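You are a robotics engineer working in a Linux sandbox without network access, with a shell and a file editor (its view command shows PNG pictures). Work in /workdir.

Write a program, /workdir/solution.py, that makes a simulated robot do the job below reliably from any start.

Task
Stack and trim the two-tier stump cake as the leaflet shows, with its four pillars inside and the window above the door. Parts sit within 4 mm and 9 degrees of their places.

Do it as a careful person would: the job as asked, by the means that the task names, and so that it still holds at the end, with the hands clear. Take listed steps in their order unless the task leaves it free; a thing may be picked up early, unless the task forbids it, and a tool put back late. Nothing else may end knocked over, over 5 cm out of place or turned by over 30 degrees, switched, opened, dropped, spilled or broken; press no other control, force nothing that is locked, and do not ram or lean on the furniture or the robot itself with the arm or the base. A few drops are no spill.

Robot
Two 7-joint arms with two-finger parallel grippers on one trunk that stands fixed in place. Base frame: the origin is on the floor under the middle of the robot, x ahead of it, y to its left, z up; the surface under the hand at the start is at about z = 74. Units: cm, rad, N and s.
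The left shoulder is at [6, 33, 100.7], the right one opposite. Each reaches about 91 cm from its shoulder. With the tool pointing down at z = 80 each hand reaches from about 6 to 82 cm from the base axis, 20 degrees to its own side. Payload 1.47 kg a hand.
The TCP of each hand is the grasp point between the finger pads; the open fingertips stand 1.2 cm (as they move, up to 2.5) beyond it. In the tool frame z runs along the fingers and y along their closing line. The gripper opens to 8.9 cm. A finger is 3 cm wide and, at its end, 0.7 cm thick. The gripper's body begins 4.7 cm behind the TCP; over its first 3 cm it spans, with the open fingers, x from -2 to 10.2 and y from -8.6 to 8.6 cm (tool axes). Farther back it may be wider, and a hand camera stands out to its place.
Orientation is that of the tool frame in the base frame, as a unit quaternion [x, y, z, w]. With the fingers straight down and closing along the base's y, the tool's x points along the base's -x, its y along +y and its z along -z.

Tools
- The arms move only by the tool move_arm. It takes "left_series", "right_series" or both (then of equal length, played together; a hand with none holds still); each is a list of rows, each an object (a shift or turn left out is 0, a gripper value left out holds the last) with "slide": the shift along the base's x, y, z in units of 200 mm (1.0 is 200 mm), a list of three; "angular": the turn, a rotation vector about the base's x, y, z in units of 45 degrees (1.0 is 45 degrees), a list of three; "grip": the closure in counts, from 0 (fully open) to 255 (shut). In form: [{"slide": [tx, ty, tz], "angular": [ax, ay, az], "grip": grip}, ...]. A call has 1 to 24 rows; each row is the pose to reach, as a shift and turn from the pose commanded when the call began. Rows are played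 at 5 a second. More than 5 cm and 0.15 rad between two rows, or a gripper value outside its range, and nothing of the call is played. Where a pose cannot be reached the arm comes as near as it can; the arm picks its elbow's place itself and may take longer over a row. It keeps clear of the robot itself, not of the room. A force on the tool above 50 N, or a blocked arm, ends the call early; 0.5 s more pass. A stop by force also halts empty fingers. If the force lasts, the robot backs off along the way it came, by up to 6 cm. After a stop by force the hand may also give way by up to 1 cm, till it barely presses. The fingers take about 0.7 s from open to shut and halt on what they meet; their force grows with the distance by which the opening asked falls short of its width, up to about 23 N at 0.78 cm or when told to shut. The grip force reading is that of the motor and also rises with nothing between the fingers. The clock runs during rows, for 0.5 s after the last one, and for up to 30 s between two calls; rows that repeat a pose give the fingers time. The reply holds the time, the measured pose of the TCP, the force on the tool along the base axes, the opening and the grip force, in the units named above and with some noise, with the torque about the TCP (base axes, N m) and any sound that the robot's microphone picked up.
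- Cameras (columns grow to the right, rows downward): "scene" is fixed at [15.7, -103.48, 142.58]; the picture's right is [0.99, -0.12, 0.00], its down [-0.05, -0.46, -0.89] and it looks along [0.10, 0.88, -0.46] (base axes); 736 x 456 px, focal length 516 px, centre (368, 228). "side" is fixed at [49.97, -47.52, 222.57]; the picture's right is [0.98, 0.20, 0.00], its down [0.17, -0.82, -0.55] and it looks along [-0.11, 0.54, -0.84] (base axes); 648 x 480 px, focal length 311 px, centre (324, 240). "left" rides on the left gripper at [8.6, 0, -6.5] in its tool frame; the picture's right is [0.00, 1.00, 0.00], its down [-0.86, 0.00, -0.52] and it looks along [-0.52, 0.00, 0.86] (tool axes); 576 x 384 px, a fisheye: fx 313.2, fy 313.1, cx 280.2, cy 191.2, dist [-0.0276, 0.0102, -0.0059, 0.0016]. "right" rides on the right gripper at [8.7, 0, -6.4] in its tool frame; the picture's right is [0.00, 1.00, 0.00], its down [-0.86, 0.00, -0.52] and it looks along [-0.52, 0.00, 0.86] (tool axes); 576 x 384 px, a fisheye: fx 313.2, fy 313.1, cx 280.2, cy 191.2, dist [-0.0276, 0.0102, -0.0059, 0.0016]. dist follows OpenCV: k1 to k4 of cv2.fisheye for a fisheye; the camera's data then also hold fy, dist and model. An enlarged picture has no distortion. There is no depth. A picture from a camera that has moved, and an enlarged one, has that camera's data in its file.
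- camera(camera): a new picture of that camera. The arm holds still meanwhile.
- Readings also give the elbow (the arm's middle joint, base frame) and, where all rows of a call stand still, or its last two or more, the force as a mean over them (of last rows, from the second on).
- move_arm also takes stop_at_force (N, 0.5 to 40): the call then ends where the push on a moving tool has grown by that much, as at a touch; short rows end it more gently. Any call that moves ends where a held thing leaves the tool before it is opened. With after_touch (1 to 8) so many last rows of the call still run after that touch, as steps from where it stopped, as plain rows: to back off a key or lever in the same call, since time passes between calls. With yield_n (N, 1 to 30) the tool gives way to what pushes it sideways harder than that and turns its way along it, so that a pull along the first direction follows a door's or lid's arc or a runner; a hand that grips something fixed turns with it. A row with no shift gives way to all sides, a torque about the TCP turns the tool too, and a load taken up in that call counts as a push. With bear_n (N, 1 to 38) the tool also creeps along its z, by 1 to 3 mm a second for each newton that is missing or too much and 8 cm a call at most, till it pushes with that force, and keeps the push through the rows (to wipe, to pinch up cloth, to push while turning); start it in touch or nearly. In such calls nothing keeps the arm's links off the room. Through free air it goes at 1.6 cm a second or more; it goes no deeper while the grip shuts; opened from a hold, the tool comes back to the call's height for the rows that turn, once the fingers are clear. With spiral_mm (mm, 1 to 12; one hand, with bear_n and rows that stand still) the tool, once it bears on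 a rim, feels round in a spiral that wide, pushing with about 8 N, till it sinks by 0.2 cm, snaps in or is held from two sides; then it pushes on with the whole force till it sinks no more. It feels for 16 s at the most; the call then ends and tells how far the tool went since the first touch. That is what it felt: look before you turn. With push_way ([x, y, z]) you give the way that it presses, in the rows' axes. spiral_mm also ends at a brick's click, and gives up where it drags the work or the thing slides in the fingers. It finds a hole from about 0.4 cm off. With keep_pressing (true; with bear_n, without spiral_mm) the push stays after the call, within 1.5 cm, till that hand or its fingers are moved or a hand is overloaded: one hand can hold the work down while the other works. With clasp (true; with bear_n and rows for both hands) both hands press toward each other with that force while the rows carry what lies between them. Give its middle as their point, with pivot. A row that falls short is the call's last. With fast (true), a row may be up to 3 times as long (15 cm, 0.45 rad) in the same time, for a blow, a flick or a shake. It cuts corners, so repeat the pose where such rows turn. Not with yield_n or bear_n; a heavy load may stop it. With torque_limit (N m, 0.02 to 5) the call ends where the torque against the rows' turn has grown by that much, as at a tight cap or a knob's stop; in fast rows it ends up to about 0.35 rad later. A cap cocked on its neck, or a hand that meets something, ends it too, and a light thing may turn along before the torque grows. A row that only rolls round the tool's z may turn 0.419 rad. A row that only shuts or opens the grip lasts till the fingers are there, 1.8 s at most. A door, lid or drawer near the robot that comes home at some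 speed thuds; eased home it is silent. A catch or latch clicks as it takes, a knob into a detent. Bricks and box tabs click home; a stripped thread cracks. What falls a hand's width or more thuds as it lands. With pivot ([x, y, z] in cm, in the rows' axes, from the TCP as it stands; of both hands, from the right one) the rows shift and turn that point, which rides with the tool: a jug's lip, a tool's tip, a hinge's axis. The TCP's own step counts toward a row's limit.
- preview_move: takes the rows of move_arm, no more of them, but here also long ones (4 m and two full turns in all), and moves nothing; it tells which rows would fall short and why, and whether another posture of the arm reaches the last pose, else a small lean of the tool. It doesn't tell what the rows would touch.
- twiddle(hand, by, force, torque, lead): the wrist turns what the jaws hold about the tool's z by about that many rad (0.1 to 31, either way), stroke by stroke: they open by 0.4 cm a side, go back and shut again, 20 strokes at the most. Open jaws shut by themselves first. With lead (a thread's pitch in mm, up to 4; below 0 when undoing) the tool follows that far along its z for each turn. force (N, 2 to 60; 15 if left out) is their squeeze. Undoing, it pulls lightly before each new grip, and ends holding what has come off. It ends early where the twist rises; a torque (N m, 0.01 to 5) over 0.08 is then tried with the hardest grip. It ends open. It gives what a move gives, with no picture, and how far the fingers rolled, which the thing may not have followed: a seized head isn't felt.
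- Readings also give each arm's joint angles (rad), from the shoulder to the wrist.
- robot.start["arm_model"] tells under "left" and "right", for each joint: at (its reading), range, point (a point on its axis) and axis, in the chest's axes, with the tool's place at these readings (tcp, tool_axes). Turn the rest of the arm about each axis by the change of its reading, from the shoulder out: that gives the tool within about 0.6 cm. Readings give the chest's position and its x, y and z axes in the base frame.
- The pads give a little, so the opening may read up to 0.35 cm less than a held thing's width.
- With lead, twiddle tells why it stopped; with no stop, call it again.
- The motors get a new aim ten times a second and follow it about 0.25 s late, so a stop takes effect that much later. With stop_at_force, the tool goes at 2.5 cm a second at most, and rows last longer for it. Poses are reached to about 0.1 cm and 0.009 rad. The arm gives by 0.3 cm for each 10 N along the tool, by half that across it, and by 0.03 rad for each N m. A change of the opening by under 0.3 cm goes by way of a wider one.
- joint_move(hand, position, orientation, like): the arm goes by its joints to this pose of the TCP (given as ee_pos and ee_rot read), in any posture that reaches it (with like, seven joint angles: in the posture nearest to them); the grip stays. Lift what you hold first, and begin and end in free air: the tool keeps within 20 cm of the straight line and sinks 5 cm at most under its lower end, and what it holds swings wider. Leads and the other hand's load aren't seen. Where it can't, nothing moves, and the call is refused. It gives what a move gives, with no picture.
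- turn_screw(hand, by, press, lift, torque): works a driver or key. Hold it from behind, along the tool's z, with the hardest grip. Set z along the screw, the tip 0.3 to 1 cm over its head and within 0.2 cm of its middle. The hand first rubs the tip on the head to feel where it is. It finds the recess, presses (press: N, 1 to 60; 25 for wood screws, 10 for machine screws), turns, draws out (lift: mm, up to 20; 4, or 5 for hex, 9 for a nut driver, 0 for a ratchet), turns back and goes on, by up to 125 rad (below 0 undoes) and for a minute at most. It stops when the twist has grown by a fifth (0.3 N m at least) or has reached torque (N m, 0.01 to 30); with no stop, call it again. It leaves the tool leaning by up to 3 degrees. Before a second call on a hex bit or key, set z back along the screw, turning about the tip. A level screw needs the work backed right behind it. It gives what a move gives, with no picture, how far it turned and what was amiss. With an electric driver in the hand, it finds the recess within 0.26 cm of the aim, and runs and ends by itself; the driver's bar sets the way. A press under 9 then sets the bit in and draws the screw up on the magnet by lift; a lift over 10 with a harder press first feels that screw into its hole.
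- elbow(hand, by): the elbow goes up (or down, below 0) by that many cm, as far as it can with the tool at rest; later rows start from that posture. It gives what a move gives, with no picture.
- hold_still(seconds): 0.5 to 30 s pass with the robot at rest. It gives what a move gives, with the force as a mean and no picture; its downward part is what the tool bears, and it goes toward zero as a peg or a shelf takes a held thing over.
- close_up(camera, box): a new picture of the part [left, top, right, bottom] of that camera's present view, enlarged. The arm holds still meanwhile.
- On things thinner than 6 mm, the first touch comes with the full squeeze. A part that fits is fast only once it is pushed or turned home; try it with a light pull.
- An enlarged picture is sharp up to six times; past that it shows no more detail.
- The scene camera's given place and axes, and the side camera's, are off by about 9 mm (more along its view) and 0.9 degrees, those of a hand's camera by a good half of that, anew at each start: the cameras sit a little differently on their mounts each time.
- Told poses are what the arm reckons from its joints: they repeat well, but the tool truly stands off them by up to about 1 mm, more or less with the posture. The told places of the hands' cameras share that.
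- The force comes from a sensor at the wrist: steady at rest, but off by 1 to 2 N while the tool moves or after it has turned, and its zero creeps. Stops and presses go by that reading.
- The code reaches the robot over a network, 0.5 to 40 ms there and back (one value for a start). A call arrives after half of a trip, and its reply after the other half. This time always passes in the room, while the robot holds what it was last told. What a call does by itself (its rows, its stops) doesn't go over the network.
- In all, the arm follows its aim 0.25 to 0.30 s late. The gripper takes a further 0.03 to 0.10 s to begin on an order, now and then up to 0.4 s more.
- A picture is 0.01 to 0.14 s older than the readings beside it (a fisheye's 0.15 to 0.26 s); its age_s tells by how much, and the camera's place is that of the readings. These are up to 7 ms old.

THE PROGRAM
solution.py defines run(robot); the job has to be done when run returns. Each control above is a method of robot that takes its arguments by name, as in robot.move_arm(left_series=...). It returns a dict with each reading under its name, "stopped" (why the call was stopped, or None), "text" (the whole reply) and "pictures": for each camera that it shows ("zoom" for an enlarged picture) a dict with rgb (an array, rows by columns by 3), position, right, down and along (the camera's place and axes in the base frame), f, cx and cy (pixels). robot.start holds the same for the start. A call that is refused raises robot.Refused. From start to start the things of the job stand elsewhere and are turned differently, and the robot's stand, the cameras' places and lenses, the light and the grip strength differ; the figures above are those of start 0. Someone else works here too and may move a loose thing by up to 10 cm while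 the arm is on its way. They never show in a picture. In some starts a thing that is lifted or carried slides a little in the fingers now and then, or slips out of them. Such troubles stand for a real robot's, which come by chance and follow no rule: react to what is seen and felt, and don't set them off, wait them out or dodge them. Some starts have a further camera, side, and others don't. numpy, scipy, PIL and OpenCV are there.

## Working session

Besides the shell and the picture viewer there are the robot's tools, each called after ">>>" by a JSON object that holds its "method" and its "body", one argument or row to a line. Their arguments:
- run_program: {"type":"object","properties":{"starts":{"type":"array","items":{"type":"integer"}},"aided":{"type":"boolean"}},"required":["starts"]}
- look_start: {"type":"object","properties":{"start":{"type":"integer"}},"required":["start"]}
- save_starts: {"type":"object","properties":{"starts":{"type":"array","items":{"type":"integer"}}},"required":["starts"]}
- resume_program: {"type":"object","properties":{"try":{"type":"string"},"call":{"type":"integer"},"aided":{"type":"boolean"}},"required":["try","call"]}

Start 0 reads:
time_s: 0.0
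left_ee_pos: [49.3, 43.74, 109.29]
left_ee_rot: [0.0, 1.0, -0.001, 0.0]
left_wrist_force: [0.0, 0.0, 0.0]
left_ft_torque: [0.0, 0.0, 0.0]
left_opening: 8.88
left_grip_force: 0.3
left_joint angles: [-1.515, -0.279, 1.1, 1.791, 0.251, 1.484, 2.688]
left_elbow: [10.29, 26.89, 129.5]
right_ee_pos: [46.25, -1.2, 111.28]
right_ee_rot: [0.0, 1.0, 0.0, 0.0]
right_wrist_force: [0.0, 0.0, 0.0]
right_ft_torque: [0.0, 0.0, 0.0]
right_opening: 8.88
right_grip_force: 0.1
right_joint angles: [0.45, 0.145, 0.246, 1.452, -0.035, 1.55, -2.449]
right_elbow: [13.82, -27.8, 129.01]
chest position: [0.02, 0.0, 100.7]
chest axes: [[1.0, 0.0, 0.0], [0.0, 1.0, 0.0], [0.0, 0.0, 1.0]]
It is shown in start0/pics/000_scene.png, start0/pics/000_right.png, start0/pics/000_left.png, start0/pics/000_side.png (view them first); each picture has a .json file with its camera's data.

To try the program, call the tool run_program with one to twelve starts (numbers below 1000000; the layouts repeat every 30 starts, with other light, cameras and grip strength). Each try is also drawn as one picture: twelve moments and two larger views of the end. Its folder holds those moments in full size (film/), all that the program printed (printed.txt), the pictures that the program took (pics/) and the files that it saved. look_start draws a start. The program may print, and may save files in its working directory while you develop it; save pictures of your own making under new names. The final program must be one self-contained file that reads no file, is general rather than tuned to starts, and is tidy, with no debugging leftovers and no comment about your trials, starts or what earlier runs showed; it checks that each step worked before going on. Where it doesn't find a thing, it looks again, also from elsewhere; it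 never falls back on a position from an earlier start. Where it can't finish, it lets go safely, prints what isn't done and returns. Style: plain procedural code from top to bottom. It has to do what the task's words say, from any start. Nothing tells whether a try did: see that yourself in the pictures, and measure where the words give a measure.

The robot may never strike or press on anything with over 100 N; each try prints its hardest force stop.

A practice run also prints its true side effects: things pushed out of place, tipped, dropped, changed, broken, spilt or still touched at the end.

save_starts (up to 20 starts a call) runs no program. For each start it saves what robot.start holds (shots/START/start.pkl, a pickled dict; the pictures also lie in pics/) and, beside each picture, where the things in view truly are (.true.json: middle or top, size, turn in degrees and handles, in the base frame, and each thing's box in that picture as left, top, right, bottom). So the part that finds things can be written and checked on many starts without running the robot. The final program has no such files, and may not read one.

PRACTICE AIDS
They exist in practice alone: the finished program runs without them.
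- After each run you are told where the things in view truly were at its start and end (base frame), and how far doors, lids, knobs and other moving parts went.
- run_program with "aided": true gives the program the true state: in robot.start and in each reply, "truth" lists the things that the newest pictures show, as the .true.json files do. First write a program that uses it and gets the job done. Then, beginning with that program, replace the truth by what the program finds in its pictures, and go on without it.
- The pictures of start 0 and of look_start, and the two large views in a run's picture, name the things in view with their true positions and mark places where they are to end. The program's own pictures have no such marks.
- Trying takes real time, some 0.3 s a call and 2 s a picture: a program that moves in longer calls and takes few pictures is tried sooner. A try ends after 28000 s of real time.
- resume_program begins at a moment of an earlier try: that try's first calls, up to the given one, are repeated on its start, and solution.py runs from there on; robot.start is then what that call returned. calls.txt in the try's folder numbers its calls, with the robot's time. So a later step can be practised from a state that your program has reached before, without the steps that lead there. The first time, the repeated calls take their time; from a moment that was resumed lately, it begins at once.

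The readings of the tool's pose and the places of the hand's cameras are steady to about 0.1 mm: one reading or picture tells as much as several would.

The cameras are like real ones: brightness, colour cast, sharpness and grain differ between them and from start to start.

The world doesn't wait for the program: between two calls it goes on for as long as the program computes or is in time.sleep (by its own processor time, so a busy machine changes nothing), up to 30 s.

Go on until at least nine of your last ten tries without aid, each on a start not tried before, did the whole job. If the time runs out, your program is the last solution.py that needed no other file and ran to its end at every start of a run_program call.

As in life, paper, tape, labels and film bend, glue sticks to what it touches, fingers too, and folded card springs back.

```bash
cd /workdir; ls -laR . | head -60; nproc; free -g; for f in start0/pics/*.json; do echo $f; cat $f; echo; done
```

```text
.:
total 16
drwxr-xr-x  4 agent agent 4096 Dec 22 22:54 .
drwxr-xr-x 22 root  root  4096 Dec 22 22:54 ..
drwxr-xr-x  2 agent agent 4096 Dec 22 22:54 pics
drwxr-xr-x  3 agent agent 4096 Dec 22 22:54 start0

./pics:
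total 8
drwxr-xr-x 2 agent agent 4096 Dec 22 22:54 .
drwxr-xr-x 4 agent agent 4096 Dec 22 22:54 ..

./start0:
total 12
drwxr-xr-x 3 agent agent 4096 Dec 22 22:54 .
drwxr-xr-x 4 agent agent 4096 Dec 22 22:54 ..
drwxr-xr-x 2 agent agent 4096 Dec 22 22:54 pics

./start0/pics:
total 1480
drwxr-xr-x 2 agent agent   4096 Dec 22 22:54 .
drwxr-xr-x 3 agent agent   4096 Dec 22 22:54 ..
-rw-r--r-- 1 agent agent    272 Jan  1  1970 000_left.json
-rw-r--r-- 1 agent agent 288360 Jan  1  1970 000_left.png
-rw-r--r-- 1 agent agent    270 Jan  1  1970 000_right.json
-rw-r--r-- 1 agent agent 298611 Jan  1  1970 000_right.png
-rw-r--r-- 1 agent agent    197 Jan  1  1970 000_scene.json
-rw-r--r-- 1 agent agent 434713 Jan  1  1970 000_scene.png
-rw-r--r-- 1 agent agent    193 Jan  1  1970 000_side.json
-rw-r--r-- 1 agent agent 459350 Jan  1  1970 000_side.png
2
               total        used        free      shared  buff/cache   available
Mem:               3           0           3           0           0           3
Swap:              0           0           0
start0/pics/000_left.json
{"position": [40.63, 43.75, 115.75], "right": [0.0008, 1.0, -0.0002], "down": [0.8561, -0.0005, 0.5167], "along": [0.5167, -0.0006, -0.8561], "f": 313.2, "cx": 280.2, "cy": 191.2, "fy": 313.1, "dist": [-0.0276, 0.0102, -0.0059, 0.0016], "model": "fisheye", "age_s": 0.197}
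start0/pics/000_right.json
{"position": [37.54, -1.08, 117.72], "right": [0.0006, 1.0, 0.0013], "down": [0.8562, -0.0013, 0.5167], "along": [0.5167, 0.0008, -0.8562], "f": 313.2, "cx": 280.2, "cy": 191.2, "fy": 313.1, "dist": [-0.0276, 0.0102, -0.0059, 0.0016], "model": "fisheye", "age_s": 0.233}
start0/pics/000_scene.json
{"position": [15.7, -103.48, 142.58], "right": [0.9931, -0.1171, 0.0], "down": [-0.0544, -0.4609, -0.8858], "along": [0.1037, 0.8797, -0.4641], "f": 516.0, "cx": 368.0, "cy": 228.0, "age_s": 0.133}
start0/pics/000_side.json
{"position": [49.97, -47.52, 222.57], "right": [0.9798, 0.2, 0.0], "down": [0.1673, -0.8192, -0.5485], "along": [-0.1097, 0.5374, -0.8361], "f": 311.3, "cx": 324.0, "cy": 240.0, "age_s": 0.131}
```

View /workdir/start0/pics/000_scene.png

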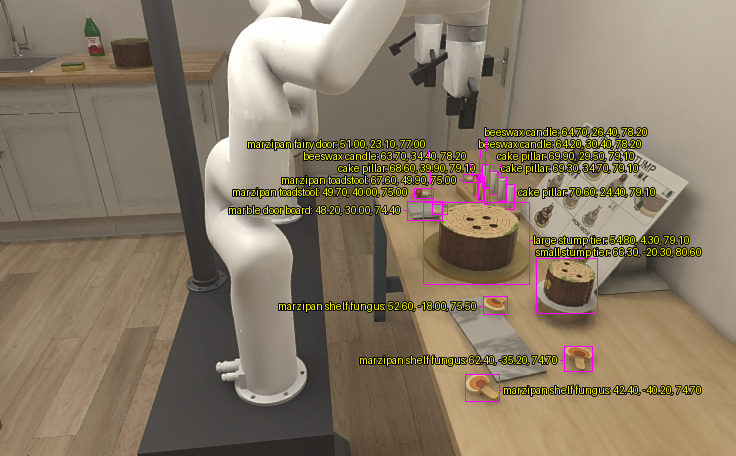

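View /workdir/start0/pics/000_right.png

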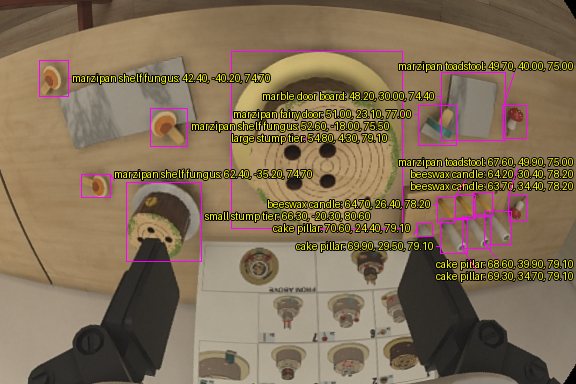

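View /workdir/start0/pics/000_left.png

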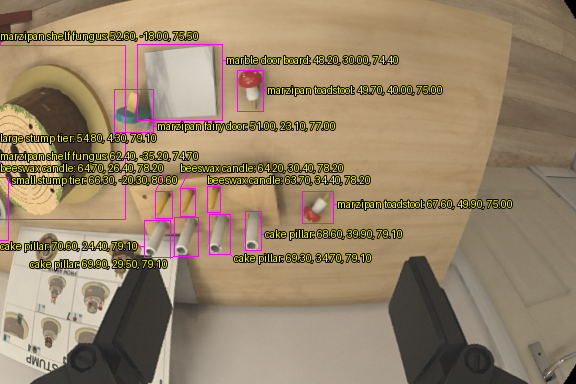

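View /workdir/start0/pics/000_side.png

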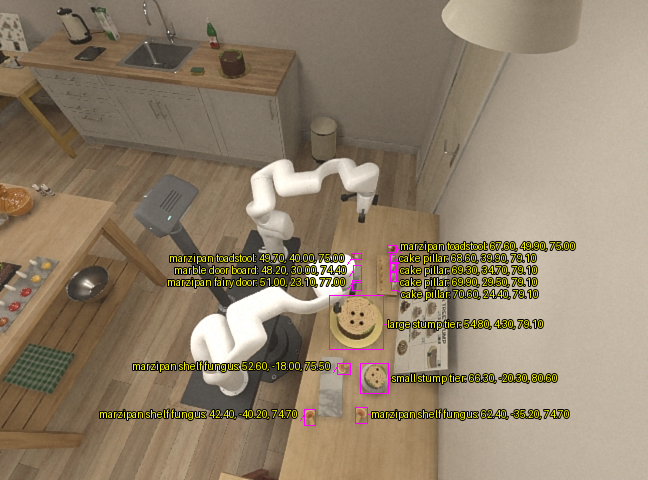

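>>> {"method": "save_starts", "body": {
  "starts": [0,1,2,3,4,5,6,7,8,9,10,11,12,13,14,15,16,17,18,19]
}}

```text
shots/0: start.pkl, pics/000_scene.true.json, pics/000_right.true.json, pics/000_left.true.json, pics/000_side.true.json
shots/1: start.pkl, pics/000_scene.true.json, pics/000_right.true.json, pics/000_left.true.json, pics/000_side.true.json
shots/2: start.pkl, pics/000_scene.true.json, pics/000_right.true.json, pics/000_left.true.json, pics/000_side.true.json
shots/3: start.pkl, pics/000_scene.true.json, pics/000_right.true.json, pics/000_left.true.json, pics/000_side.true.json
shots/4: start.pkl, pics/000_scene.true.json, pics/000_right.true.json, pics/000_left.true.json, pics/000_side.true.json
shots/5: start.pkl, pics/000_scene.true.json, pics/000_right.true.json, pics/000_left.true.json, pics/000_side.true.json
shots/6: start.pkl, pics/000_scene.true.json, pics/000_right.true.json, pics/000_left.true.json, pics/000_side.true.json
shots/7: start.pkl, pics/000_scene.true.json, pics/000_right.true.json, pics/000_left.true.json, pics/000_side.true.json
shots/8: start.pkl, pics/000_scene.true.json, pics/000_right.true.json, pics/000_left.true.json, pics/000_side.true.json
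shots/9: start.pkl, pics/000_scene.true.json, pics/000_right.true.json, pics/000_left.true.json, pics/000_side.true.json
shots/10: start.pkl, pics/000_scene.true.json, pics/000_right.true.json, pics/000_left.true.json, pics/000_side.true.json
shots/11: start.pkl, pics/000_scene.true.json, pics/000_right.true.json, pics/000_left.true.json, pics/000_side.true.json
shots/12: start.pkl, pics/000_scene.true.json, pics/000_right.true.json, pics/000_left.true.json, pics/000_side.true.json
shots/13: start.pkl, pics/000_scene.true.json, pics/000_right.true.json, pics/000_left.true.json, pics/000_side.true.json
shots/14: start.pkl, pics/000_scene.true.json, pics/000_right.true.json, pics/000_left.true.json, pics/000_side.true.json
shots/15: start.pkl, pics/000_scene.true.json, pics/000_right.true.json, pics/000_left.true.json, pics/000_side.true.json
shots/16: start.pkl, pics/000_scene.true.json, pics/000_right.true.json, pics/000_left.true.json, pics/000_side.true.json
shots/17: start.pkl, pics/000_scene.true.json, pics/000_right.true.json, pics/000_left.true.json, pics/000_side.true.json
shots/18: start.pkl, pics/000_scene.true.json, pics/000_right.true.json, pics/000_left.true.json, pics/000_side.true.json
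shots/19: start.pkl, pics/000_scene.true.json, pics/000_right.true.json, pics/000_left.true.json, pics/000_side.true.json
```

```bash
cd /workdir; ls shots/0 shots/0/pics; for f in shots/0/pics/*.true.json; do echo $f; cat $f; echo; done; python3 -c "
import pickle
d=pickle.load(open('shots/0/start.pkl','rb'))
for k,v in d.items():
    if k!='pictures': print(k,':',v)
print({k:{kk:(vv if kk!='rgb' else vv.shape) for kk,vv in v.items()} for k,v in d['pictures'].items()})
"; python3 -V; pip list 2>/dev/null
```

```text
shots/0:
pics
start.pkl

shots/0/pics:
000_left.json
000_left.png
000_left.true.json
000_right.json
000_right.png
000_right.true.json
000_scene.json
000_scene.png
000_scene.true.json
000_side.json
000_side.png
000_side.true.json
shots/0/pics/000_left.true.json
{"time_s": 0.0, "things": [{"name": "large stump tier", "centre": [54.8, 4.3, 79.1], "size": [26.0, 26.0, 10.2], "yaw": -176.0, "tilt": 0, "foot_top_z": [74.0, 84.2], "box": [-19, 45, 125, 219]}, {"name": "cake pillar", "centre": [68.6, 39.9, 79.1], "size": [1.8, 1.8, 9.2], "yaw": -83.0, "tilt": 0, "foot_top_z": [74.5, 83.6], "box": [245, 211, 261, 250]}, {"name": "cake pillar", "centre": [69.3, 34.7, 79.1], "size": [1.8, 1.8, 9.2], "yaw": -83.0, "tilt": 0, "foot_top_z": [74.5, 83.6], "box": [209, 214, 230, 254]}, {"name": "cake pillar", "centre": [69.9, 29.5, 79.1], "size": [1.8, 1.8, 9.2], "yaw": -83.0, "tilt": 0, "foot_top_z": [74.5, 83.6], "box": [174, 217, 198, 256]}, {"name": "cake pillar", "centre": [70.6, 24.4, 79.1], "size": [1.8, 1.8, 9.2], "yaw": -83.0, "tilt": 0, "foot_top_z": [74.5, 83.6], "box": [144, 220, 170, 257]}, {"name": "small stump tier", "centre": [66.3, -20.3, 80.6], "size": [12.0, 12.0, 7.3], "yaw": -86.0, "tilt": 0, "foot_top_z": [77.0, 84.3], "box": [-40, 177, 8, 240]}, {"name":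 "beeswax candle", "centre": [63.7, 34.4, 78.2], "size": [0.9, 0.9, 7.5], "yaw": -83.0, "tilt": 0, "foot_top_z": [74.5, 82.0], "box": [207, 186, 220, 212]}, {"name": "beeswax candle", "centre": [64.2, 30.4, 78.2], "size": [0.9, 0.9, 7.5], "yaw": -83.0, "tilt": 0, "foot_top_z": [74.5, 82.0], "box": [180, 188, 195, 216]}, {"name": "beeswax candle", "centre": [64.7, 26.4, 78.2], "size": [0.9, 0.9, 7.5], "yaw": -83.0, "tilt": 0, "foot_top_z": [74.5, 82.0], "box": [155, 191, 172, 218]}, {"name": "marzipan toadstool", "centre": [67.6, 49.9, 75.0], "size": [3.2, 3.0, 6.1], "yaw": 49.0, "tilt": 73, "foot_top_z": [72.7, 77.4], "box": [302, 191, 333, 223]}, {"name": "marzipan toadstool", "centre": [49.7, 40.0, 75.0], "size": [3.2, 3.0, 6.1], "yaw": 96.0, "tilt": 73, "foot_top_z": [72.7, 77.4], "box": [237, 70, 263, 111]}, {"name": "marzipan shelf fungus", "centre": [62.4, -35.2, 74.7], "size": [4.8, 5.9, 1.5], "yaw": 160.0, "tilt": 0, "foot_top_z": [74.0, 75.5], "box": [-43, 172, -29, 190]}, {"name": "marzipan shelf fungus", "centre": [52.6, -18.0, 75.5], "size": [4.8, 5.9, 1.5], "yaw": -52.0, "tilt": 0, "foot_top_z": [74.8, 76.3], "box": [-30, 123, -14, 149]}, {"name": "marzipan shelf fungus", "centre": [42.4, -40.2, 74.7], "size": [4.8, 5.9, 1.5], "yaw": -146.0, "tilt": 0, "foot_top_z": [74.0, 75.5]}, {"name": "marzipan fairy door", "centre": [51.0, 23.1, 77.0], "size": [4.0, 5.6, 5.2], "yaw": 69.0, "tilt": 14, "foot_top_z": [73.9, 80.0], "box": [114, 89, 153, 132]}, {"name": "marble door board", "centre": [48.2, 30.0, 74.4], "size": [10.0, 10.0, 0.8], "yaw": -90.0, "tilt": 0, "foot_top_z": [74.0, 74.8], "box": [137, 44, 222, 120]}]}
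shots/0/pics/000_right.true.json
{"time_s": 0.0, "things": [{"name": "large stump tier", "centre": [54.8, 4.3, 79.1], "size": [26.0, 26.0, 10.2], "yaw": -176.0, "tilt": 0, "foot_top_z": [74.0, 84.2], "box": [231, 51, 402, 228]}, {"name": "cake pillar", "centre": [68.6, 39.9, 79.1], "size": [1.8, 1.8, 9.2], "yaw": -83.0, "tilt": 0, "foot_top_z": [74.5, 83.6], "box": [484, 211, 511, 244]}, {"name": "cake pillar", "centre": [69.3, 34.7, 79.1], "size": [1.8, 1.8, 9.2], "yaw": -83.0, "tilt": 0, "foot_top_z": [74.5, 83.6], "box": [462, 216, 490, 248]}, {"name": "cake pillar", "centre": [69.9, 29.5, 79.1], "size": [1.8, 1.8, 9.2], "yaw": -83.0, "tilt": 0, "foot_top_z": [74.5, 83.6], "box": [440, 219, 467, 253]}, {"name": "cake pillar", "centre": [70.6, 24.4, 79.1], "size": [1.8, 1.8, 9.2], "yaw": -83.0, "tilt": 0, "foot_top_z": [74.5, 83.6], "box": [417, 223, 432, 236]}, {"name": "small stump tier", "centre": [66.3, -20.3, 80.6], "size": [12.0, 12.0, 7.3], "yaw": -86.0, "tilt": 0, "foot_top_z": [77.0, 84.3], "box": [126, 182, 201, 261]}, {"name": "beeswax candle", "centre": [63.7, 34.4, 78.2], "size": [0.9, 0.9, 7.5], "yaw": -83.0, "tilt": 0, "foot_top_z": [74.5, 82.0], "box": [473, 192, 492, 215]}, {"name": "beeswax candle", "centre": [64.2, 30.4, 78.2], "size": [0.9, 0.9, 7.5], "yaw": -83.0, "tilt": 0, "foot_top_z": [74.5, 82.0], "box": [455, 195, 475, 218]}, {"name": "beeswax candle", "centre": [64.7, 26.4, 78.2], "size": [0.9, 0.9, 7.5], "yaw": -83.0, "tilt": 0, "foot_top_z": [74.5, 82.0], "box": [437, 197, 455, 222]}, {"name": "marzipan toadstool", "centre": [67.6, 49.9, 75.0], "size": [3.2, 3.0, 6.1], "yaw": 49.0, "tilt": 73, "foot_top_z": [72.7, 77.4], "box": [508, 195, 526, 220]}, {"name": "marzipan toadstool", "centre": [49.7, 40.0, 75.0], "size": [3.2, 3.0, 6.1], "yaw":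 96.0, "tilt": 73, "foot_top_z": [72.7, 77.4], "box": [503, 105, 526, 138]}, {"name": "marzipan shelf fungus", "centre": [62.4, -35.2, 74.7], "size": [4.8, 5.9, 1.5], "yaw": 160.0, "tilt": 0, "foot_top_z": [74.0, 75.5], "box": [81, 174, 110, 197]}, {"name": "marzipan shelf fungus", "centre": [52.6, -18.0, 75.5], "size": [4.8, 5.9, 1.5], "yaw": -52.0, "tilt": 0, "foot_top_z": [74.8, 76.3], "box": [150, 108, 187, 146]}, {"name": "marzipan shelf fungus", "centre": [42.4, -40.2, 74.7], "size": [4.8, 5.9, 1.5], "yaw": -146.0, "tilt": 0, "foot_top_z": [74.0, 75.5], "box": [39, 60, 68, 96]}, {"name": "marzipan fairy door", "centre": [51.0, 23.1, 77.0], "size": [4.0, 5.6, 5.2], "yaw": 69.0, "tilt": 14, "foot_top_z": [73.9, 80.0], "box": [418, 105, 456, 145]}, {"name": "marble door board", "centre": [48.2, 30.0, 74.4], "size": [10.0, 10.0, 0.8], "yaw": -90.0, "tilt": 0, "foot_top_z": [74.0, 74.8], "box": [441, 72, 505, 140]}]}
shots/0/pics/000_scene.true.json
{"time_s": 0.0, "things": [{"name": "large stump tier", "centre": [54.8, 4.3, 79.1], "size": [26.0, 26.0, 10.2], "yaw": -176.0, "tilt": 0, "foot_top_z": [74.0, 84.2], "box": [423, 202, 529, 284]}, {"name": "cake pillar", "centre": [68.6, 39.9, 79.1], "size": [1.8, 1.8, 9.2], "yaw": -83.0, "tilt": 0, "foot_top_z": [74.5, 83.6], "box": [482, 164, 489, 187]}, {"name": "cake pillar", "centre": [69.3, 34.7, 79.1], "size": [1.8, 1.8, 9.2], "yaw": -83.0, "tilt": 0, "foot_top_z": [74.5, 83.6], "box": [489, 171, 497, 194]}, {"name": "cake pillar", "centre": [69.9, 29.5, 79.1], "size": [1.8, 1.8, 9.2], "yaw": -83.0, "tilt": 0, "foot_top_z": [74.5, 83.6], "box": [497, 177, 506, 201]}, {"name": "cake pillar", "centre": [70.6, 24.4, 79.1], "size": [1.8, 1.8, 9.2], "yaw": -83.0, "tilt": 0, "foot_top_z": [74.5, 83.6], "box": [505, 184, 514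, 209]}, {"name": "small stump tier", "centre": [66.3, -20.3, 80.6], "size": [12.0, 12.0, 7.3], "yaw": -86.0, "tilt": 0, "foot_top_z": [77.0, 84.3], "box": [536, 258, 597, 313]}, {"name": "beeswax candle", "centre": [63.7, 34.4, 78.2], "size": [0.9, 0.9, 7.5], "yaw": -83.0, "tilt": 0, "foot_top_z": [74.5, 82.0], "box": [473, 178, 477, 195]}, {"name": "beeswax candle", "centre": [64.2, 30.4, 78.2], "size": [0.9, 0.9, 7.5], "yaw": -83.0, "tilt": 0, "foot_top_z": [74.5, 82.0], "box": [478, 182, 483, 200]}, {"name": "beeswax candle", "centre": [64.7, 26.4, 78.2], "size": [0.9, 0.9, 7.5], "yaw": -83.0, "tilt": 0, "foot_top_z": [74.5, 82.0], "box": [484, 188, 489, 204]}, {"name": "marzipan toadstool", "centre": [67.6, 49.9, 75.0], "size": [3.2, 3.0, 6.1], "yaw": 49.0, "tilt": 73, "foot_top_z": [72.7, 77.4], "box": [463, 174, 480, 182]}, {"name": "marzipan toadstool", "centre": [49.7, 40.0, 75.0], "size": [3.2, 3.0, 6.1], "yaw": 96.0, "tilt": 73, "foot_top_z": [72.7, 77.4], "box": [414, 188, 433, 198]}, {"name": "marzipan shelf fungus", "centre": [62.4, -35.2, 74.7], "size": [4.8, 5.9, 1.5], "yaw": 160.0, "tilt": 0, "foot_top_z": [74.0, 75.5], "box": [564, 346, 592, 371]}, {"name": "marzipan shelf fungus", "centre": [52.6, -18.0, 75.5], "size": [4.8, 5.9, 1.5], "yaw": -52.0, "tilt": 0, "foot_top_z": [74.8, 76.3], "box": [483, 296, 507, 314]}, {"name": "marzipan shelf fungus", "centre": [42.4, -40.2, 74.7], "size": [4.8, 5.9, 1.5], "yaw": -146.0, "tilt": 0, "foot_top_z": [74.0, 75.5], "box": [465, 374, 499, 401]}, {"name": "marzipan fairy door", "centre": [51.0, 23.1, 77.0], "size": [4.0, 5.6, 5.2], "yaw": 69.0, "tilt": 14, "foot_top_z": [73.9, 80.0], "box": [432, 204, 447, 214]}, {"name": "marble door board", "centre": [48.2, 30.0, 74.4], "size": [10.0, 10.0, 0.8], "yaw": -90.0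, "tilt": 0, "foot_top_z": [74.0, 74.8], "box": [407, 201, 442, 220]}]}
shots/0/pics/000_side.true.json
{"time_s": 0.0, "things": [{"name": "large stump tier", "centre": [54.8, 4.3, 79.1], "size": [26.0, 26.0, 10.2], "yaw": -176.0, "tilt": 0, "foot_top_z": [74.0, 84.2], "box": [329, 295, 383, 349]}, {"name": "cake pillar", "centre": [68.6, 39.9, 79.1], "size": [1.8, 1.8, 9.2], "yaw": -83.0, "tilt": 0, "foot_top_z": [74.5, 83.6], "box": [390, 254, 395, 263]}, {"name": "cake pillar", "centre": [69.3, 34.7, 79.1], "size": [1.8, 1.8, 9.2], "yaw": -83.0, "tilt": 0, "foot_top_z": [74.5, 83.6], "box": [390, 262, 396, 272]}, {"name": "cake pillar", "centre": [69.9, 29.5, 79.1], "size": [1.8, 1.8, 9.2], "yaw": -83.0, "tilt": 0, "foot_top_z": [74.5, 83.6], "box": [390, 271, 396, 281]}, {"name": "cake pillar", "centre": [70.6, 24.4, 79.1], "size": [1.8, 1.8, 9.2], "yaw": -83.0, "tilt": 0, "foot_top_z": [74.5, 83.6], "box": [391, 281, 397, 290]}, {"name": "small stump tier", "centre": [66.3, -20.3, 80.6], "size": [12.0, 12.0, 7.3], "yaw": -86.0, "tilt": 0, "foot_top_z": [77.0, 84.3], "box": [360, 363, 388, 393]}, {"name": "beeswax candle", "centre": [63.7, 34.4, 78.2], "size": [0.9, 0.9, 7.5], "yaw": -83.0, "tilt": 0, "foot_top_z": [74.5, 82.0]}, {"name": "beeswax candle", "centre": [64.2, 30.4, 78.2], "size": [0.9, 0.9, 7.5], "yaw": -83.0, "tilt": 0, "foot_top_z": [74.5, 82.0]}, {"name": "beeswax candle", "centre": [64.7, 26.4, 78.2], "size": [0.9, 0.9, 7.5], "yaw": -83.0, "tilt": 0, "foot_top_z": [74.5, 82.0]}, {"name": "marzipan toadstool", "centre": [67.6, 49.9, 75.0], "size": [3.2, 3.0, 6.1], "yaw": 49.0, "tilt": 73, "foot_top_z": [72.7, 77.4], "box": [387, 245, 396, 252]}, {"name": "marzipan toadstool", "centre": [49.7, 40.0, 75.0], "size": [3.2, 3.0, 6.1], "yaw": 96.0, "tilt":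 73, "foot_top_z": [72.7, 77.4], "box": [351, 253, 361, 259]}, {"name": "marzipan shelf fungus", "centre": [62.4, -35.2, 74.7], "size": [4.8, 5.9, 1.5], "yaw": 160.0, "tilt": 0, "foot_top_z": [74.0, 75.5], "box": [355, 407, 367, 423]}, {"name": "marzipan shelf fungus", "centre": [52.6, -18.0, 75.5], "size": [4.8, 5.9, 1.5], "yaw": -52.0, "tilt": 0, "foot_top_z": [74.8, 76.3], "box": [337, 363, 350, 374]}, {"name": "marzipan shelf fungus", "centre": [42.4, -40.2, 74.7], "size": [4.8, 5.9, 1.5], "yaw": -146.0, "tilt": 0, "foot_top_z": [74.0, 75.5], "box": [304, 409, 315, 425]}, {"name": "marzipan fairy door", "centre": [51.0, 23.1, 77.0], "size": [4.0, 5.6, 5.2], "yaw": 69.0, "tilt": 14, "foot_top_z": [73.9, 80.0], "box": [352, 280, 361, 290]}, {"name": "marble door board", "centre": [48.2, 30.0, 74.4], "size": [10.0, 10.0, 0.8], "yaw": -90.0, "tilt": 0, "foot_top_z": [74.0, 74.8], "box": [353, 265, 361, 282]}]}
stopped : None
text : time_s: 0.0
left_ee_pos: [49.3, 43.74, 109.29]
left_ee_rot: [0.0, 1.0, -0.001, 0.0]
left_wrist_force: [0.0, 0.0, 0.0]
left_ft_torque: [0.0, 0.0, 0.0]
left_opening: 8.88
left_grip_force: 0.3
left_joint angles: [-1.515, -0.279, 1.1, 1.791, 0.251, 1.484, 2.688]
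left_elbow: [10.29, 26.89, 129.5]
right_ee_pos: [46.25, -1.2, 111.28]
right_ee_rot: [0.0, 1.0, 0.0, 0.0]
right_wrist_force: [0.0, 0.0, 0.0]
right_ft_torque: [0.0, 0.0, 0.0]
right_opening: 8.88
right_grip_force: 0.1
right_joint angles: [0.45, 0.145, 0.246, 1.452, -0.035, 1.55, -2.449]
right_elbow: [13.82, -27.8, 129.01]
chest position: [0.02, 0.0, 100.7]
chest axes: [[1.0, 0.0, 0.0], [0.0, 1.0, 0.0], [0.0, 0.0, 1.0]]
time_s : 0.0
left_ee_pos : [49.3, 43.74, 109.29]
left_ee_rot : [0.0, 1.0, -0.001, 0.0]
left_wrist_force : [0.0, 0.0, 0.0]
left_ft_torque : [0.0, 0.0, 0.0]
left_opening : 8.88
left_grip_force : 0.3
left_joint angles : [-1.515, -0.279, 1.1, 1.791, 0.251, 1.484, 2.688]
left_elbow : [10.29, 26.89, 129.5]
right_ee_pos : [46.25, -1.2, 111.28]
right_ee_rot : [0.0, 1.0, 0.0, 0.0]
right_wrist_force : [0.0, 0.0, 0.0]
right_ft_torque : [0.0, 0.0, 0.0]
right_opening : 8.88
right_grip_force : 0.1
right_joint angles : [0.45, 0.145, 0.246, 1.452, -0.035, 1.55, -2.449]
right_elbow : [13.82, -27.8, 129.01]
chest position : [0.02, 0.0, 100.7]
chest axes : [[1.0, 0.0, 0.0], [0.0, 1.0, 0.0], [0.0, 0.0, 1.0]]
arm_model : {'left': {'at': [-1.51442, -0.27978, 1.10008, 1.79123, 0.25115, 1.48318, 2.68851], 'range': [[-3.05433, 3.05433], [-2.02458, 2.05949], [-3.05433, 3.05433], [-0.05236, 3.15905], [-3.05433, 3.05433], [-1.65806, 3.10669], [-3.05433, 3.05433]], 'point': [[6.0, 33.0, 0.0], [6.0, 33.0, 0.0], [5.54, 24.92, 28.16], [10.34, 26.94, 28.82], [42.45, 40.44, 33.29], [42.45, 40.44, 33.29], [49.29, 43.75, 23.58]], 'axis': [[0.0, 0.0, -1.0], [-0.9984, 0.0564, 0.0], [0.0156, 0.2757, -0.9611], [-0.4044, 0.8808, 0.2461], [-0.8957, -0.4358, 0.088], [-0.4377, 0.8991, -0.0015], [-0.0002, 0.0016, 1.0]], 'slides': [False, False, False, False, False, False, False], 'tcp': [49.29, 43.73, 8.6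], 'tool_axes': [[-1.0, 0.0001, -0.0002], [0.0001, 1.0, -0.0016], [0.0002, -0.0016, -1.0]]}, 'right': {'at': [0.4496, 0.14486, 0.24574, 1.45176, -0.03543, 1.54968, -2.44835], 'range': [[-3.05433, 3.05433], [-2.02458, 2.05949], [-3.05433, 3.05433], [-0.05236, 3.15905], [-3.05433, 3.05433], [-1.65806, 3.10669], [-3.05433, 3.05433]], 'point': [[6.0, -33.0, 0.0], [6.0, -33.0, 0.0], [9.81, -31.16, 28.99], [13.79, -27.82, 28.26], [40.42, -6.03, 35.27], [40.42, -6.03, 35.27], [46.27, -1.18, 25.56]], 'axis': [[0.0, 0.0, 1.0], [-0.4346, 0.9006, 0.0], [0.13, 0.0627, 0.9895], [-0.6383, 0.769, 0.0351], [0.7688, 0.6392, -0.0214], [-0.6393, 0.7689, -0.0002], [-0.0001, -0.0004, -1.0]], 'slides': [False, False, False, False, False, False, False], 'tcp': [46.26, -1.19, 10.59], 'tool_axes': [[-1.0, -0.0003, 0.0001], [-0.0003, 1.0, -0.0004], [-0.0001, -0.0004, -1.0]]}}
{'scene': {'position': array([  15.7 , -103.48,  142.58]), 'right': array([ 0.9931, -0.1171,  0.    ]), 'down': array([-0.0544, -0.4609, -0.8858]), 'along': array([ 0.1037,  0.8797, -0.4641]), 'f': 516.0, 'cx': 368.0, 'cy': 228.0, 'age_s': 0.133, 'rgb': (456, 736, 3)}, 'right': {'position': array([ 37.54,  -1.08, 117.72]), 'right': array([6.0e-04, 1.0e+00, 1.3e-03]), 'down': array([ 0.8562, -0.0013,  0.5167]), 'along': array([ 5.167e-01,  8.000e-04, -8.562e-01]), 'f': 313.2, 'cx': 280.2, 'cy': 191.2, 'fy': 313.1, 'dist': array([-0.0276,  0.0102, -0.0059,  0.0016]), 'model': 'fisheye', 'age_s': 0.233, 'rgb': (384, 576, 3)}, 'left': {'position': array([ 40.63,  43.75, 115.75]), 'right': array([ 8.e-04,  1.e+00, -2.e-04]), 'down': array([ 8.561e-01, -5.000e-04,  5.167e-01]), 'along': array([ 5.167e-01, -6.000e-04, -8.561e-01]), 'f': 313.2, 'cx': 280.2, 'cy': 191.2, 'fy': 313.1, 'dist': array([-0.0276,  0.0102, -0.0059,  0.0016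]), 'model': 'fisheye', 'age_s': 0.197, 'rgb': (384, 576, 3)}, 'side': {'position': array([ 49.97, -47.52, 222.57]), 'right': array([0.9798, 0.2   , 0.    ]), 'down': array([ 0.1673, -0.8192, -0.5485]), 'along': array([-0.1097,  0.5374, -0.8361]), 'f': 311.3, 'cx': 324.0, 'cy': 240.0, 'age_s': 0.131, 'rgb': (480, 648, 3)}}
Python 3.13.15
```

```bash
cd /workdir; mkdir -p dev; cat > dev/mont.py <<'E'
import sys, cv2, numpy as np
def mont(files, cols, out, scale=1.0, labels=None):
    ims=[cv2.imread(f) if isinstance(f,str) else f for f in files]
    h=max(i.shape[0] for i in ims); w=max(i.shape[1] for i in ims)
    rows=(len(ims)+cols-1)//cols
    M=np.zeros((rows*h,cols*w,3),np.uint8)
    for k,i in enumerate(ims):
        M[(k//cols)*h:(k//cols)*h+i.shape[0],(k%cols)*w:(k%cols)*w+i.shape[1]]=i
        l=labels[k] if labels else (files[k][-28:] if isinstance(files[k],str) else '')
        cv2.putText(M,l,((k%cols)*w+4,(k//cols)*h+16),0,0.5,(0,255,255),1)
    if scale!=1: M=cv2.resize(M,None,fx=scale,fy=scale,interpolation=cv2.INTER_AREA if scale<1 else cv2.INTER_CUBIC)
    cv2.imwrite(out,M)
if __name__=='__main__':
    mont(sys.argv[4:],int(sys.argv[2]),sys.argv[1],float(sys.argv[3]))
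E
python3 dev/mont.py /tmp/m1.png 3 1 shots/{1,2,3,4,5,6,7,8,9}/pics/000_right.png
python3 dev/mont.py /tmp/m2.png 3 0.8 shots/{1,2,3,4,5,6,7,8,9}/pics/000_scene.png
cat > solution.py <<'E'
def run(robot):
    r=robot.close_up(camera="scene", box=[520,110,700,300]); print(r['text'])
    print({k:v for k,v in r['pictures']['zoom'].items() if k!='rgb'}, r['pictures']['zoom']['rgb'].shape)
    r=robot.move_arm(right_series=[{"slide":[0,0,0],"angular":[0,-0.15*i,0]} for i in range(1,6)]); print(r['text'], r['pictures'].keys())
    r=robot.camera(camera="right")
    r=robot.close_up(camera="right", box=[170,40,470,300])
E
```

```text
(no output)
```

>>> {"method": "run_program", "body": {
  "starts": [0],
  "aided": true
}}

```text
start 0: the program ran to its end; ended at 2 s after 4 calls; force stops 0; side effects: none; picture: runs/002_start0/film.png
truly, at the start (base frame, cm): large stump tier middle [54.8, 4.3, 79.1], turned -176.0 degrees; cake pillar middle [68.6, 39.9, 79.1], turned -83.0 degrees; cake pillar middle [69.3, 34.7, 79.1], turned -83.0 degrees; cake pillar middle [69.9, 29.5, 79.1], turned -83.0 degrees; cake pillar middle [70.6, 24.4, 79.1], turned -83.0 degrees; small stump tier middle [66.3, -20.3, 80.6], turned -86.0 degrees; beeswax candle middle [63.7, 34.4, 78.2], turned -83.0 degrees; beeswax candle middle [64.2, 30.4, 78.2], turned -83.0 degrees; beeswax candle middle [64.7, 26.4, 78.2], turned -83.0 degrees; marzipan toadstool middle [67.6, 49.9, 75.0], turned 49.0 degrees; marzipan toadstool middle [49.7, 40.0, 75.0], turned 96.0 degrees; marzipan shelf fungus middle [62.4, -35.2, 74.7], turned 160.0 degrees; marzipan shelf fungus middle [52.6, -18.0, 75.5], turned -52.0 degrees; marzipan shelf fungus middle [42.4, -40.2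, 74.7], turned -146.0 degrees; marzipan fairy door middle [51.0, 23.1, 77.0], turned 69.0 degrees; marble door board middle [48.2, 30.0, 74.4], turned -90.0 degrees
truly, at the end (base frame, cm): large stump tier middle [54.8, 4.3, 79.1], turned -176.0 degrees; cake pillar middle [68.6, 39.9, 79.1], turned -83.0 degrees; cake pillar middle [69.3, 34.7, 79.1], turned -83.0 degrees; cake pillar middle [69.9, 29.5, 79.1], turned -83.0 degrees; cake pillar middle [70.6, 24.4, 79.1], turned -83.0 degrees; small stump tier middle [66.3, -20.3, 80.6], turned -86.0 degrees; beeswax candle middle [63.7, 34.4, 78.2], turned -83.0 degrees; beeswax candle middle [64.2, 30.4, 78.2], turned -83.0 degrees; beeswax candle middle [64.7, 26.4, 78.2], turned -83.0 degrees; marzipan toadstool middle [67.6, 49.9, 75.0], turned 49.0 degrees; marzipan toadstool middle [49.7, 40.0, 75.0], turned 96.0 degrees; marzipan shelf fungus middle [62.4, -35.2, 74.7], turned 160.0 degrees; marzipan shelf fungus middle [52.6, -18.0, 75.5], turned -52.0 degrees; marzipan shelf fungus middle [42.4, -40.2, 74.7], turned -146.0 degrees; marzipan fairy door middle [51.0, 23.1, 77.0], turned 69.0 degrees; marble door board middle [48.2, 30.0, 74.4], turned -90.0 degrees
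2.40 times; it has an f, cx and cy of its own
{'position': array([  15.7 , -103.48,  142.58]), 'right': array([ 0.9931, -0.1171,  0.    ]), 'down': array([-0.0544, -0.4609, -0.8858]), 'along': array([ 0.1037,  0.8797, -0.4641]), 'f': 1238.3, 'cx': -147.2, 'cy': 283.2, 'age_s': 0.136} (456, 736, 3)
time_s: 1.7
left_ee_pos: [49.31, 43.74, 109.29]
left_ee_rot: [0.0, 1.0, -0.001, 0.0]
left_wrist_force: [0.1, 0.0, -0.1]
left_ft_torque: [-0.01, 0.0, 0.01]
left_opening: 8.88
left_grip_force: 0.1
left_joint angles: [-1.515, -0.279, 1.1, 1.791, 0.251, 1.484, 2.69]
left_elbow: [10.31, 27.01, 129.5]
right_ee_pos: [46.25, -1.19, 111.26]
right_ee_rot: [-0.002, 0.957, 0.0, 0.29]
right_wrist_force: [0.2, -0.1, -0.4]
right_ft_torque: [0.0, 0.0, 0.01]
right_opening: 8.88
right_grip_force: 0.1
right_joint angles: [0.476, -0.213, 0.311, 2.023, -0.429, 0.935, -2.159]
right_elbow: [4.1, -32.2, 130.41]
right joints allow a turn about the tool's z of: [6.283, -0.873]
chest position: [0.02, 0.0, 100.7]
chest axes: [[1.0, 0.0, 0.0], [0.0, 1.0, 0.0], [0.0, 0.0, 1.0]] dict_keys([])
```

View /tmp/m1.png

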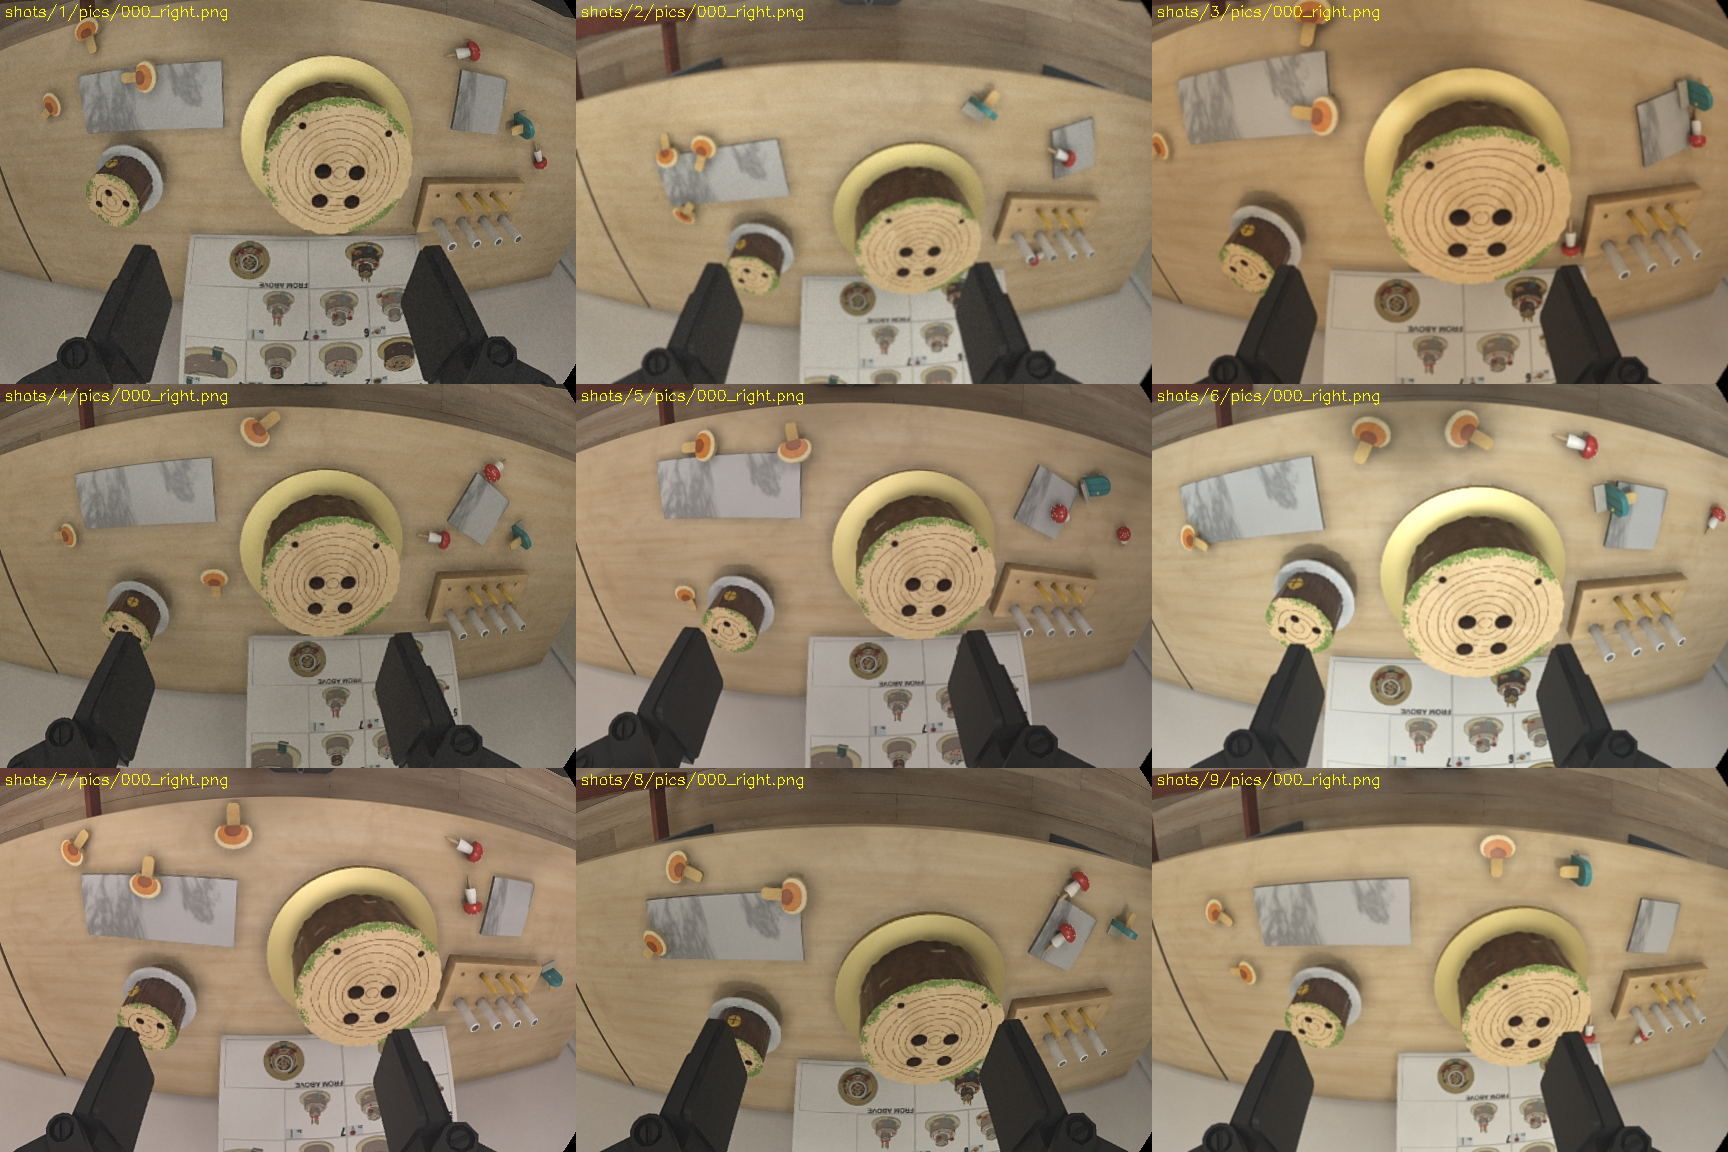

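View /tmp/m2.png

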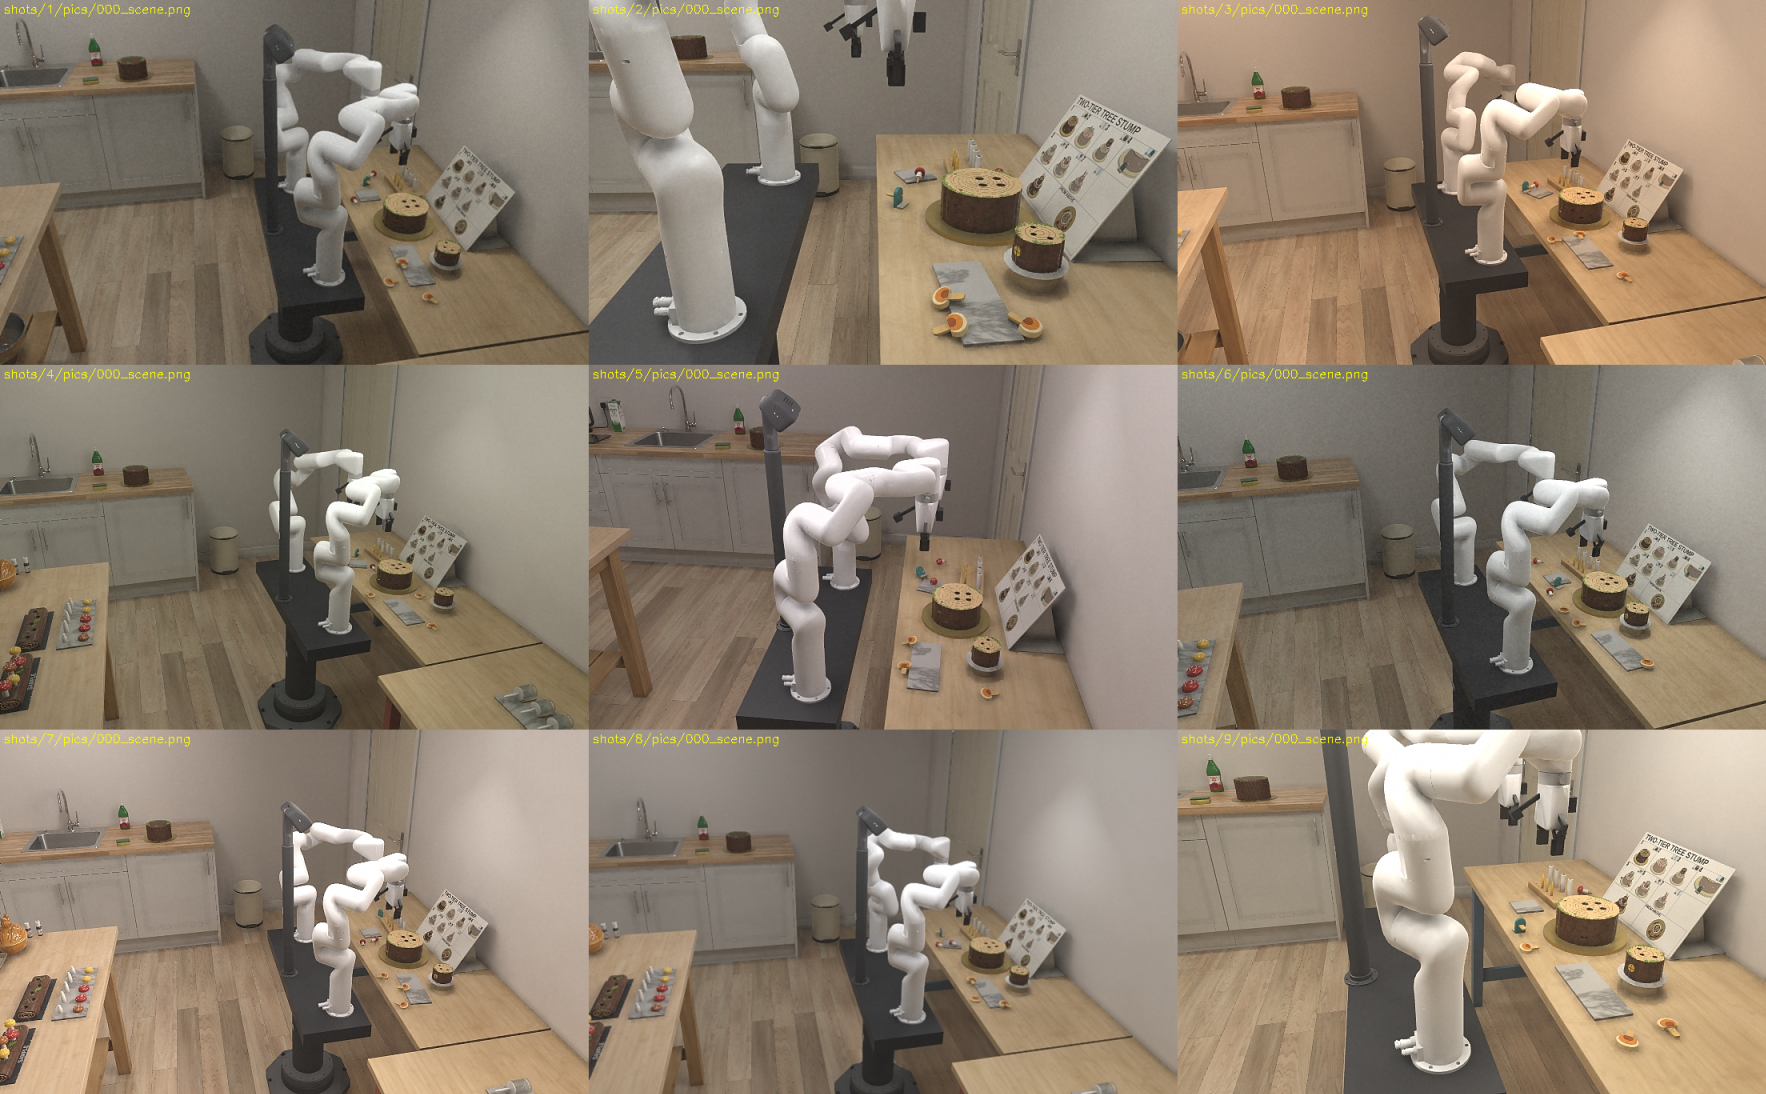

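```bash
cd /workdir; ls -R runs/002_start0; cat runs/002_start0/calls.txt; cat runs/002_start0/printed.txt | head -5; cat runs/002_start0/pics/*zoom*.json; python3 dev/mont.py /tmp/m1.png 2 1.3 runs/002_start0/pics/*{zoom,right}*.png
```

```text
runs/002_start0:
calls.txt
film
film.png
pics
printed.txt
solution.py

runs/002_start0/film:
00_0s.png
01_0s.png
02_0s.png
03_0s.png
04_0s.png
05_0s.png
06_2s.png
07_2s.png
08_2s.png
09_2s.png
10_2s.png
11_2s.png

runs/002_start0/pics:
000_left.json
000_left.png
000_right.json
000_right.png
000_scene.json
000_scene.png
000_side.json
000_side.png
001_zoom.json
001_zoom.png
003_right.json
003_right.png
004_zoom.json
004_zoom.png
1 0.1 s close_up
2 1.7 s move_arm
3 1.7 s camera
4 1.7 s close_up
2.40 times; it has an f, cx and cy of its own
{'position': array([  15.7 , -103.48,  142.58]), 'right': array([ 0.9931, -0.1171,  0.    ]), 'down': array([-0.0544, -0.4609, -0.8858]), 'along': array([ 0.1037,  0.8797, -0.4641]), 'f': 1238.3, 'cx': -147.2, 'cy': 283.2, 'age_s': 0.136} (456, 736, 3)
time_s: 1.7
left_ee_pos: [49.31, 43.74, 109.29]
left_ee_rot: [0.0, 1.0, -0.001, 0.0]
{"position": [15.7, -103.48, 142.58], "right": [0.9931, -0.1171, 0.0], "down": [-0.0544, -0.4609, -0.8858], "along": [0.1037, 0.8797, -0.4641], "f": 1238.3, "cx": -147.2, "cy": 283.2, "age_s": 0.136}{"position": [35.44, -1.1, 111.81], "right": [-0.0013, 1.0, 0.0009], "down": [0.4255, -0.0003, 0.905], "along": [0.905, 0.0015, -0.4255], "f": 484.7, "cx": 196.2, "cy": 336.1, "age_s": 0.251}
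```

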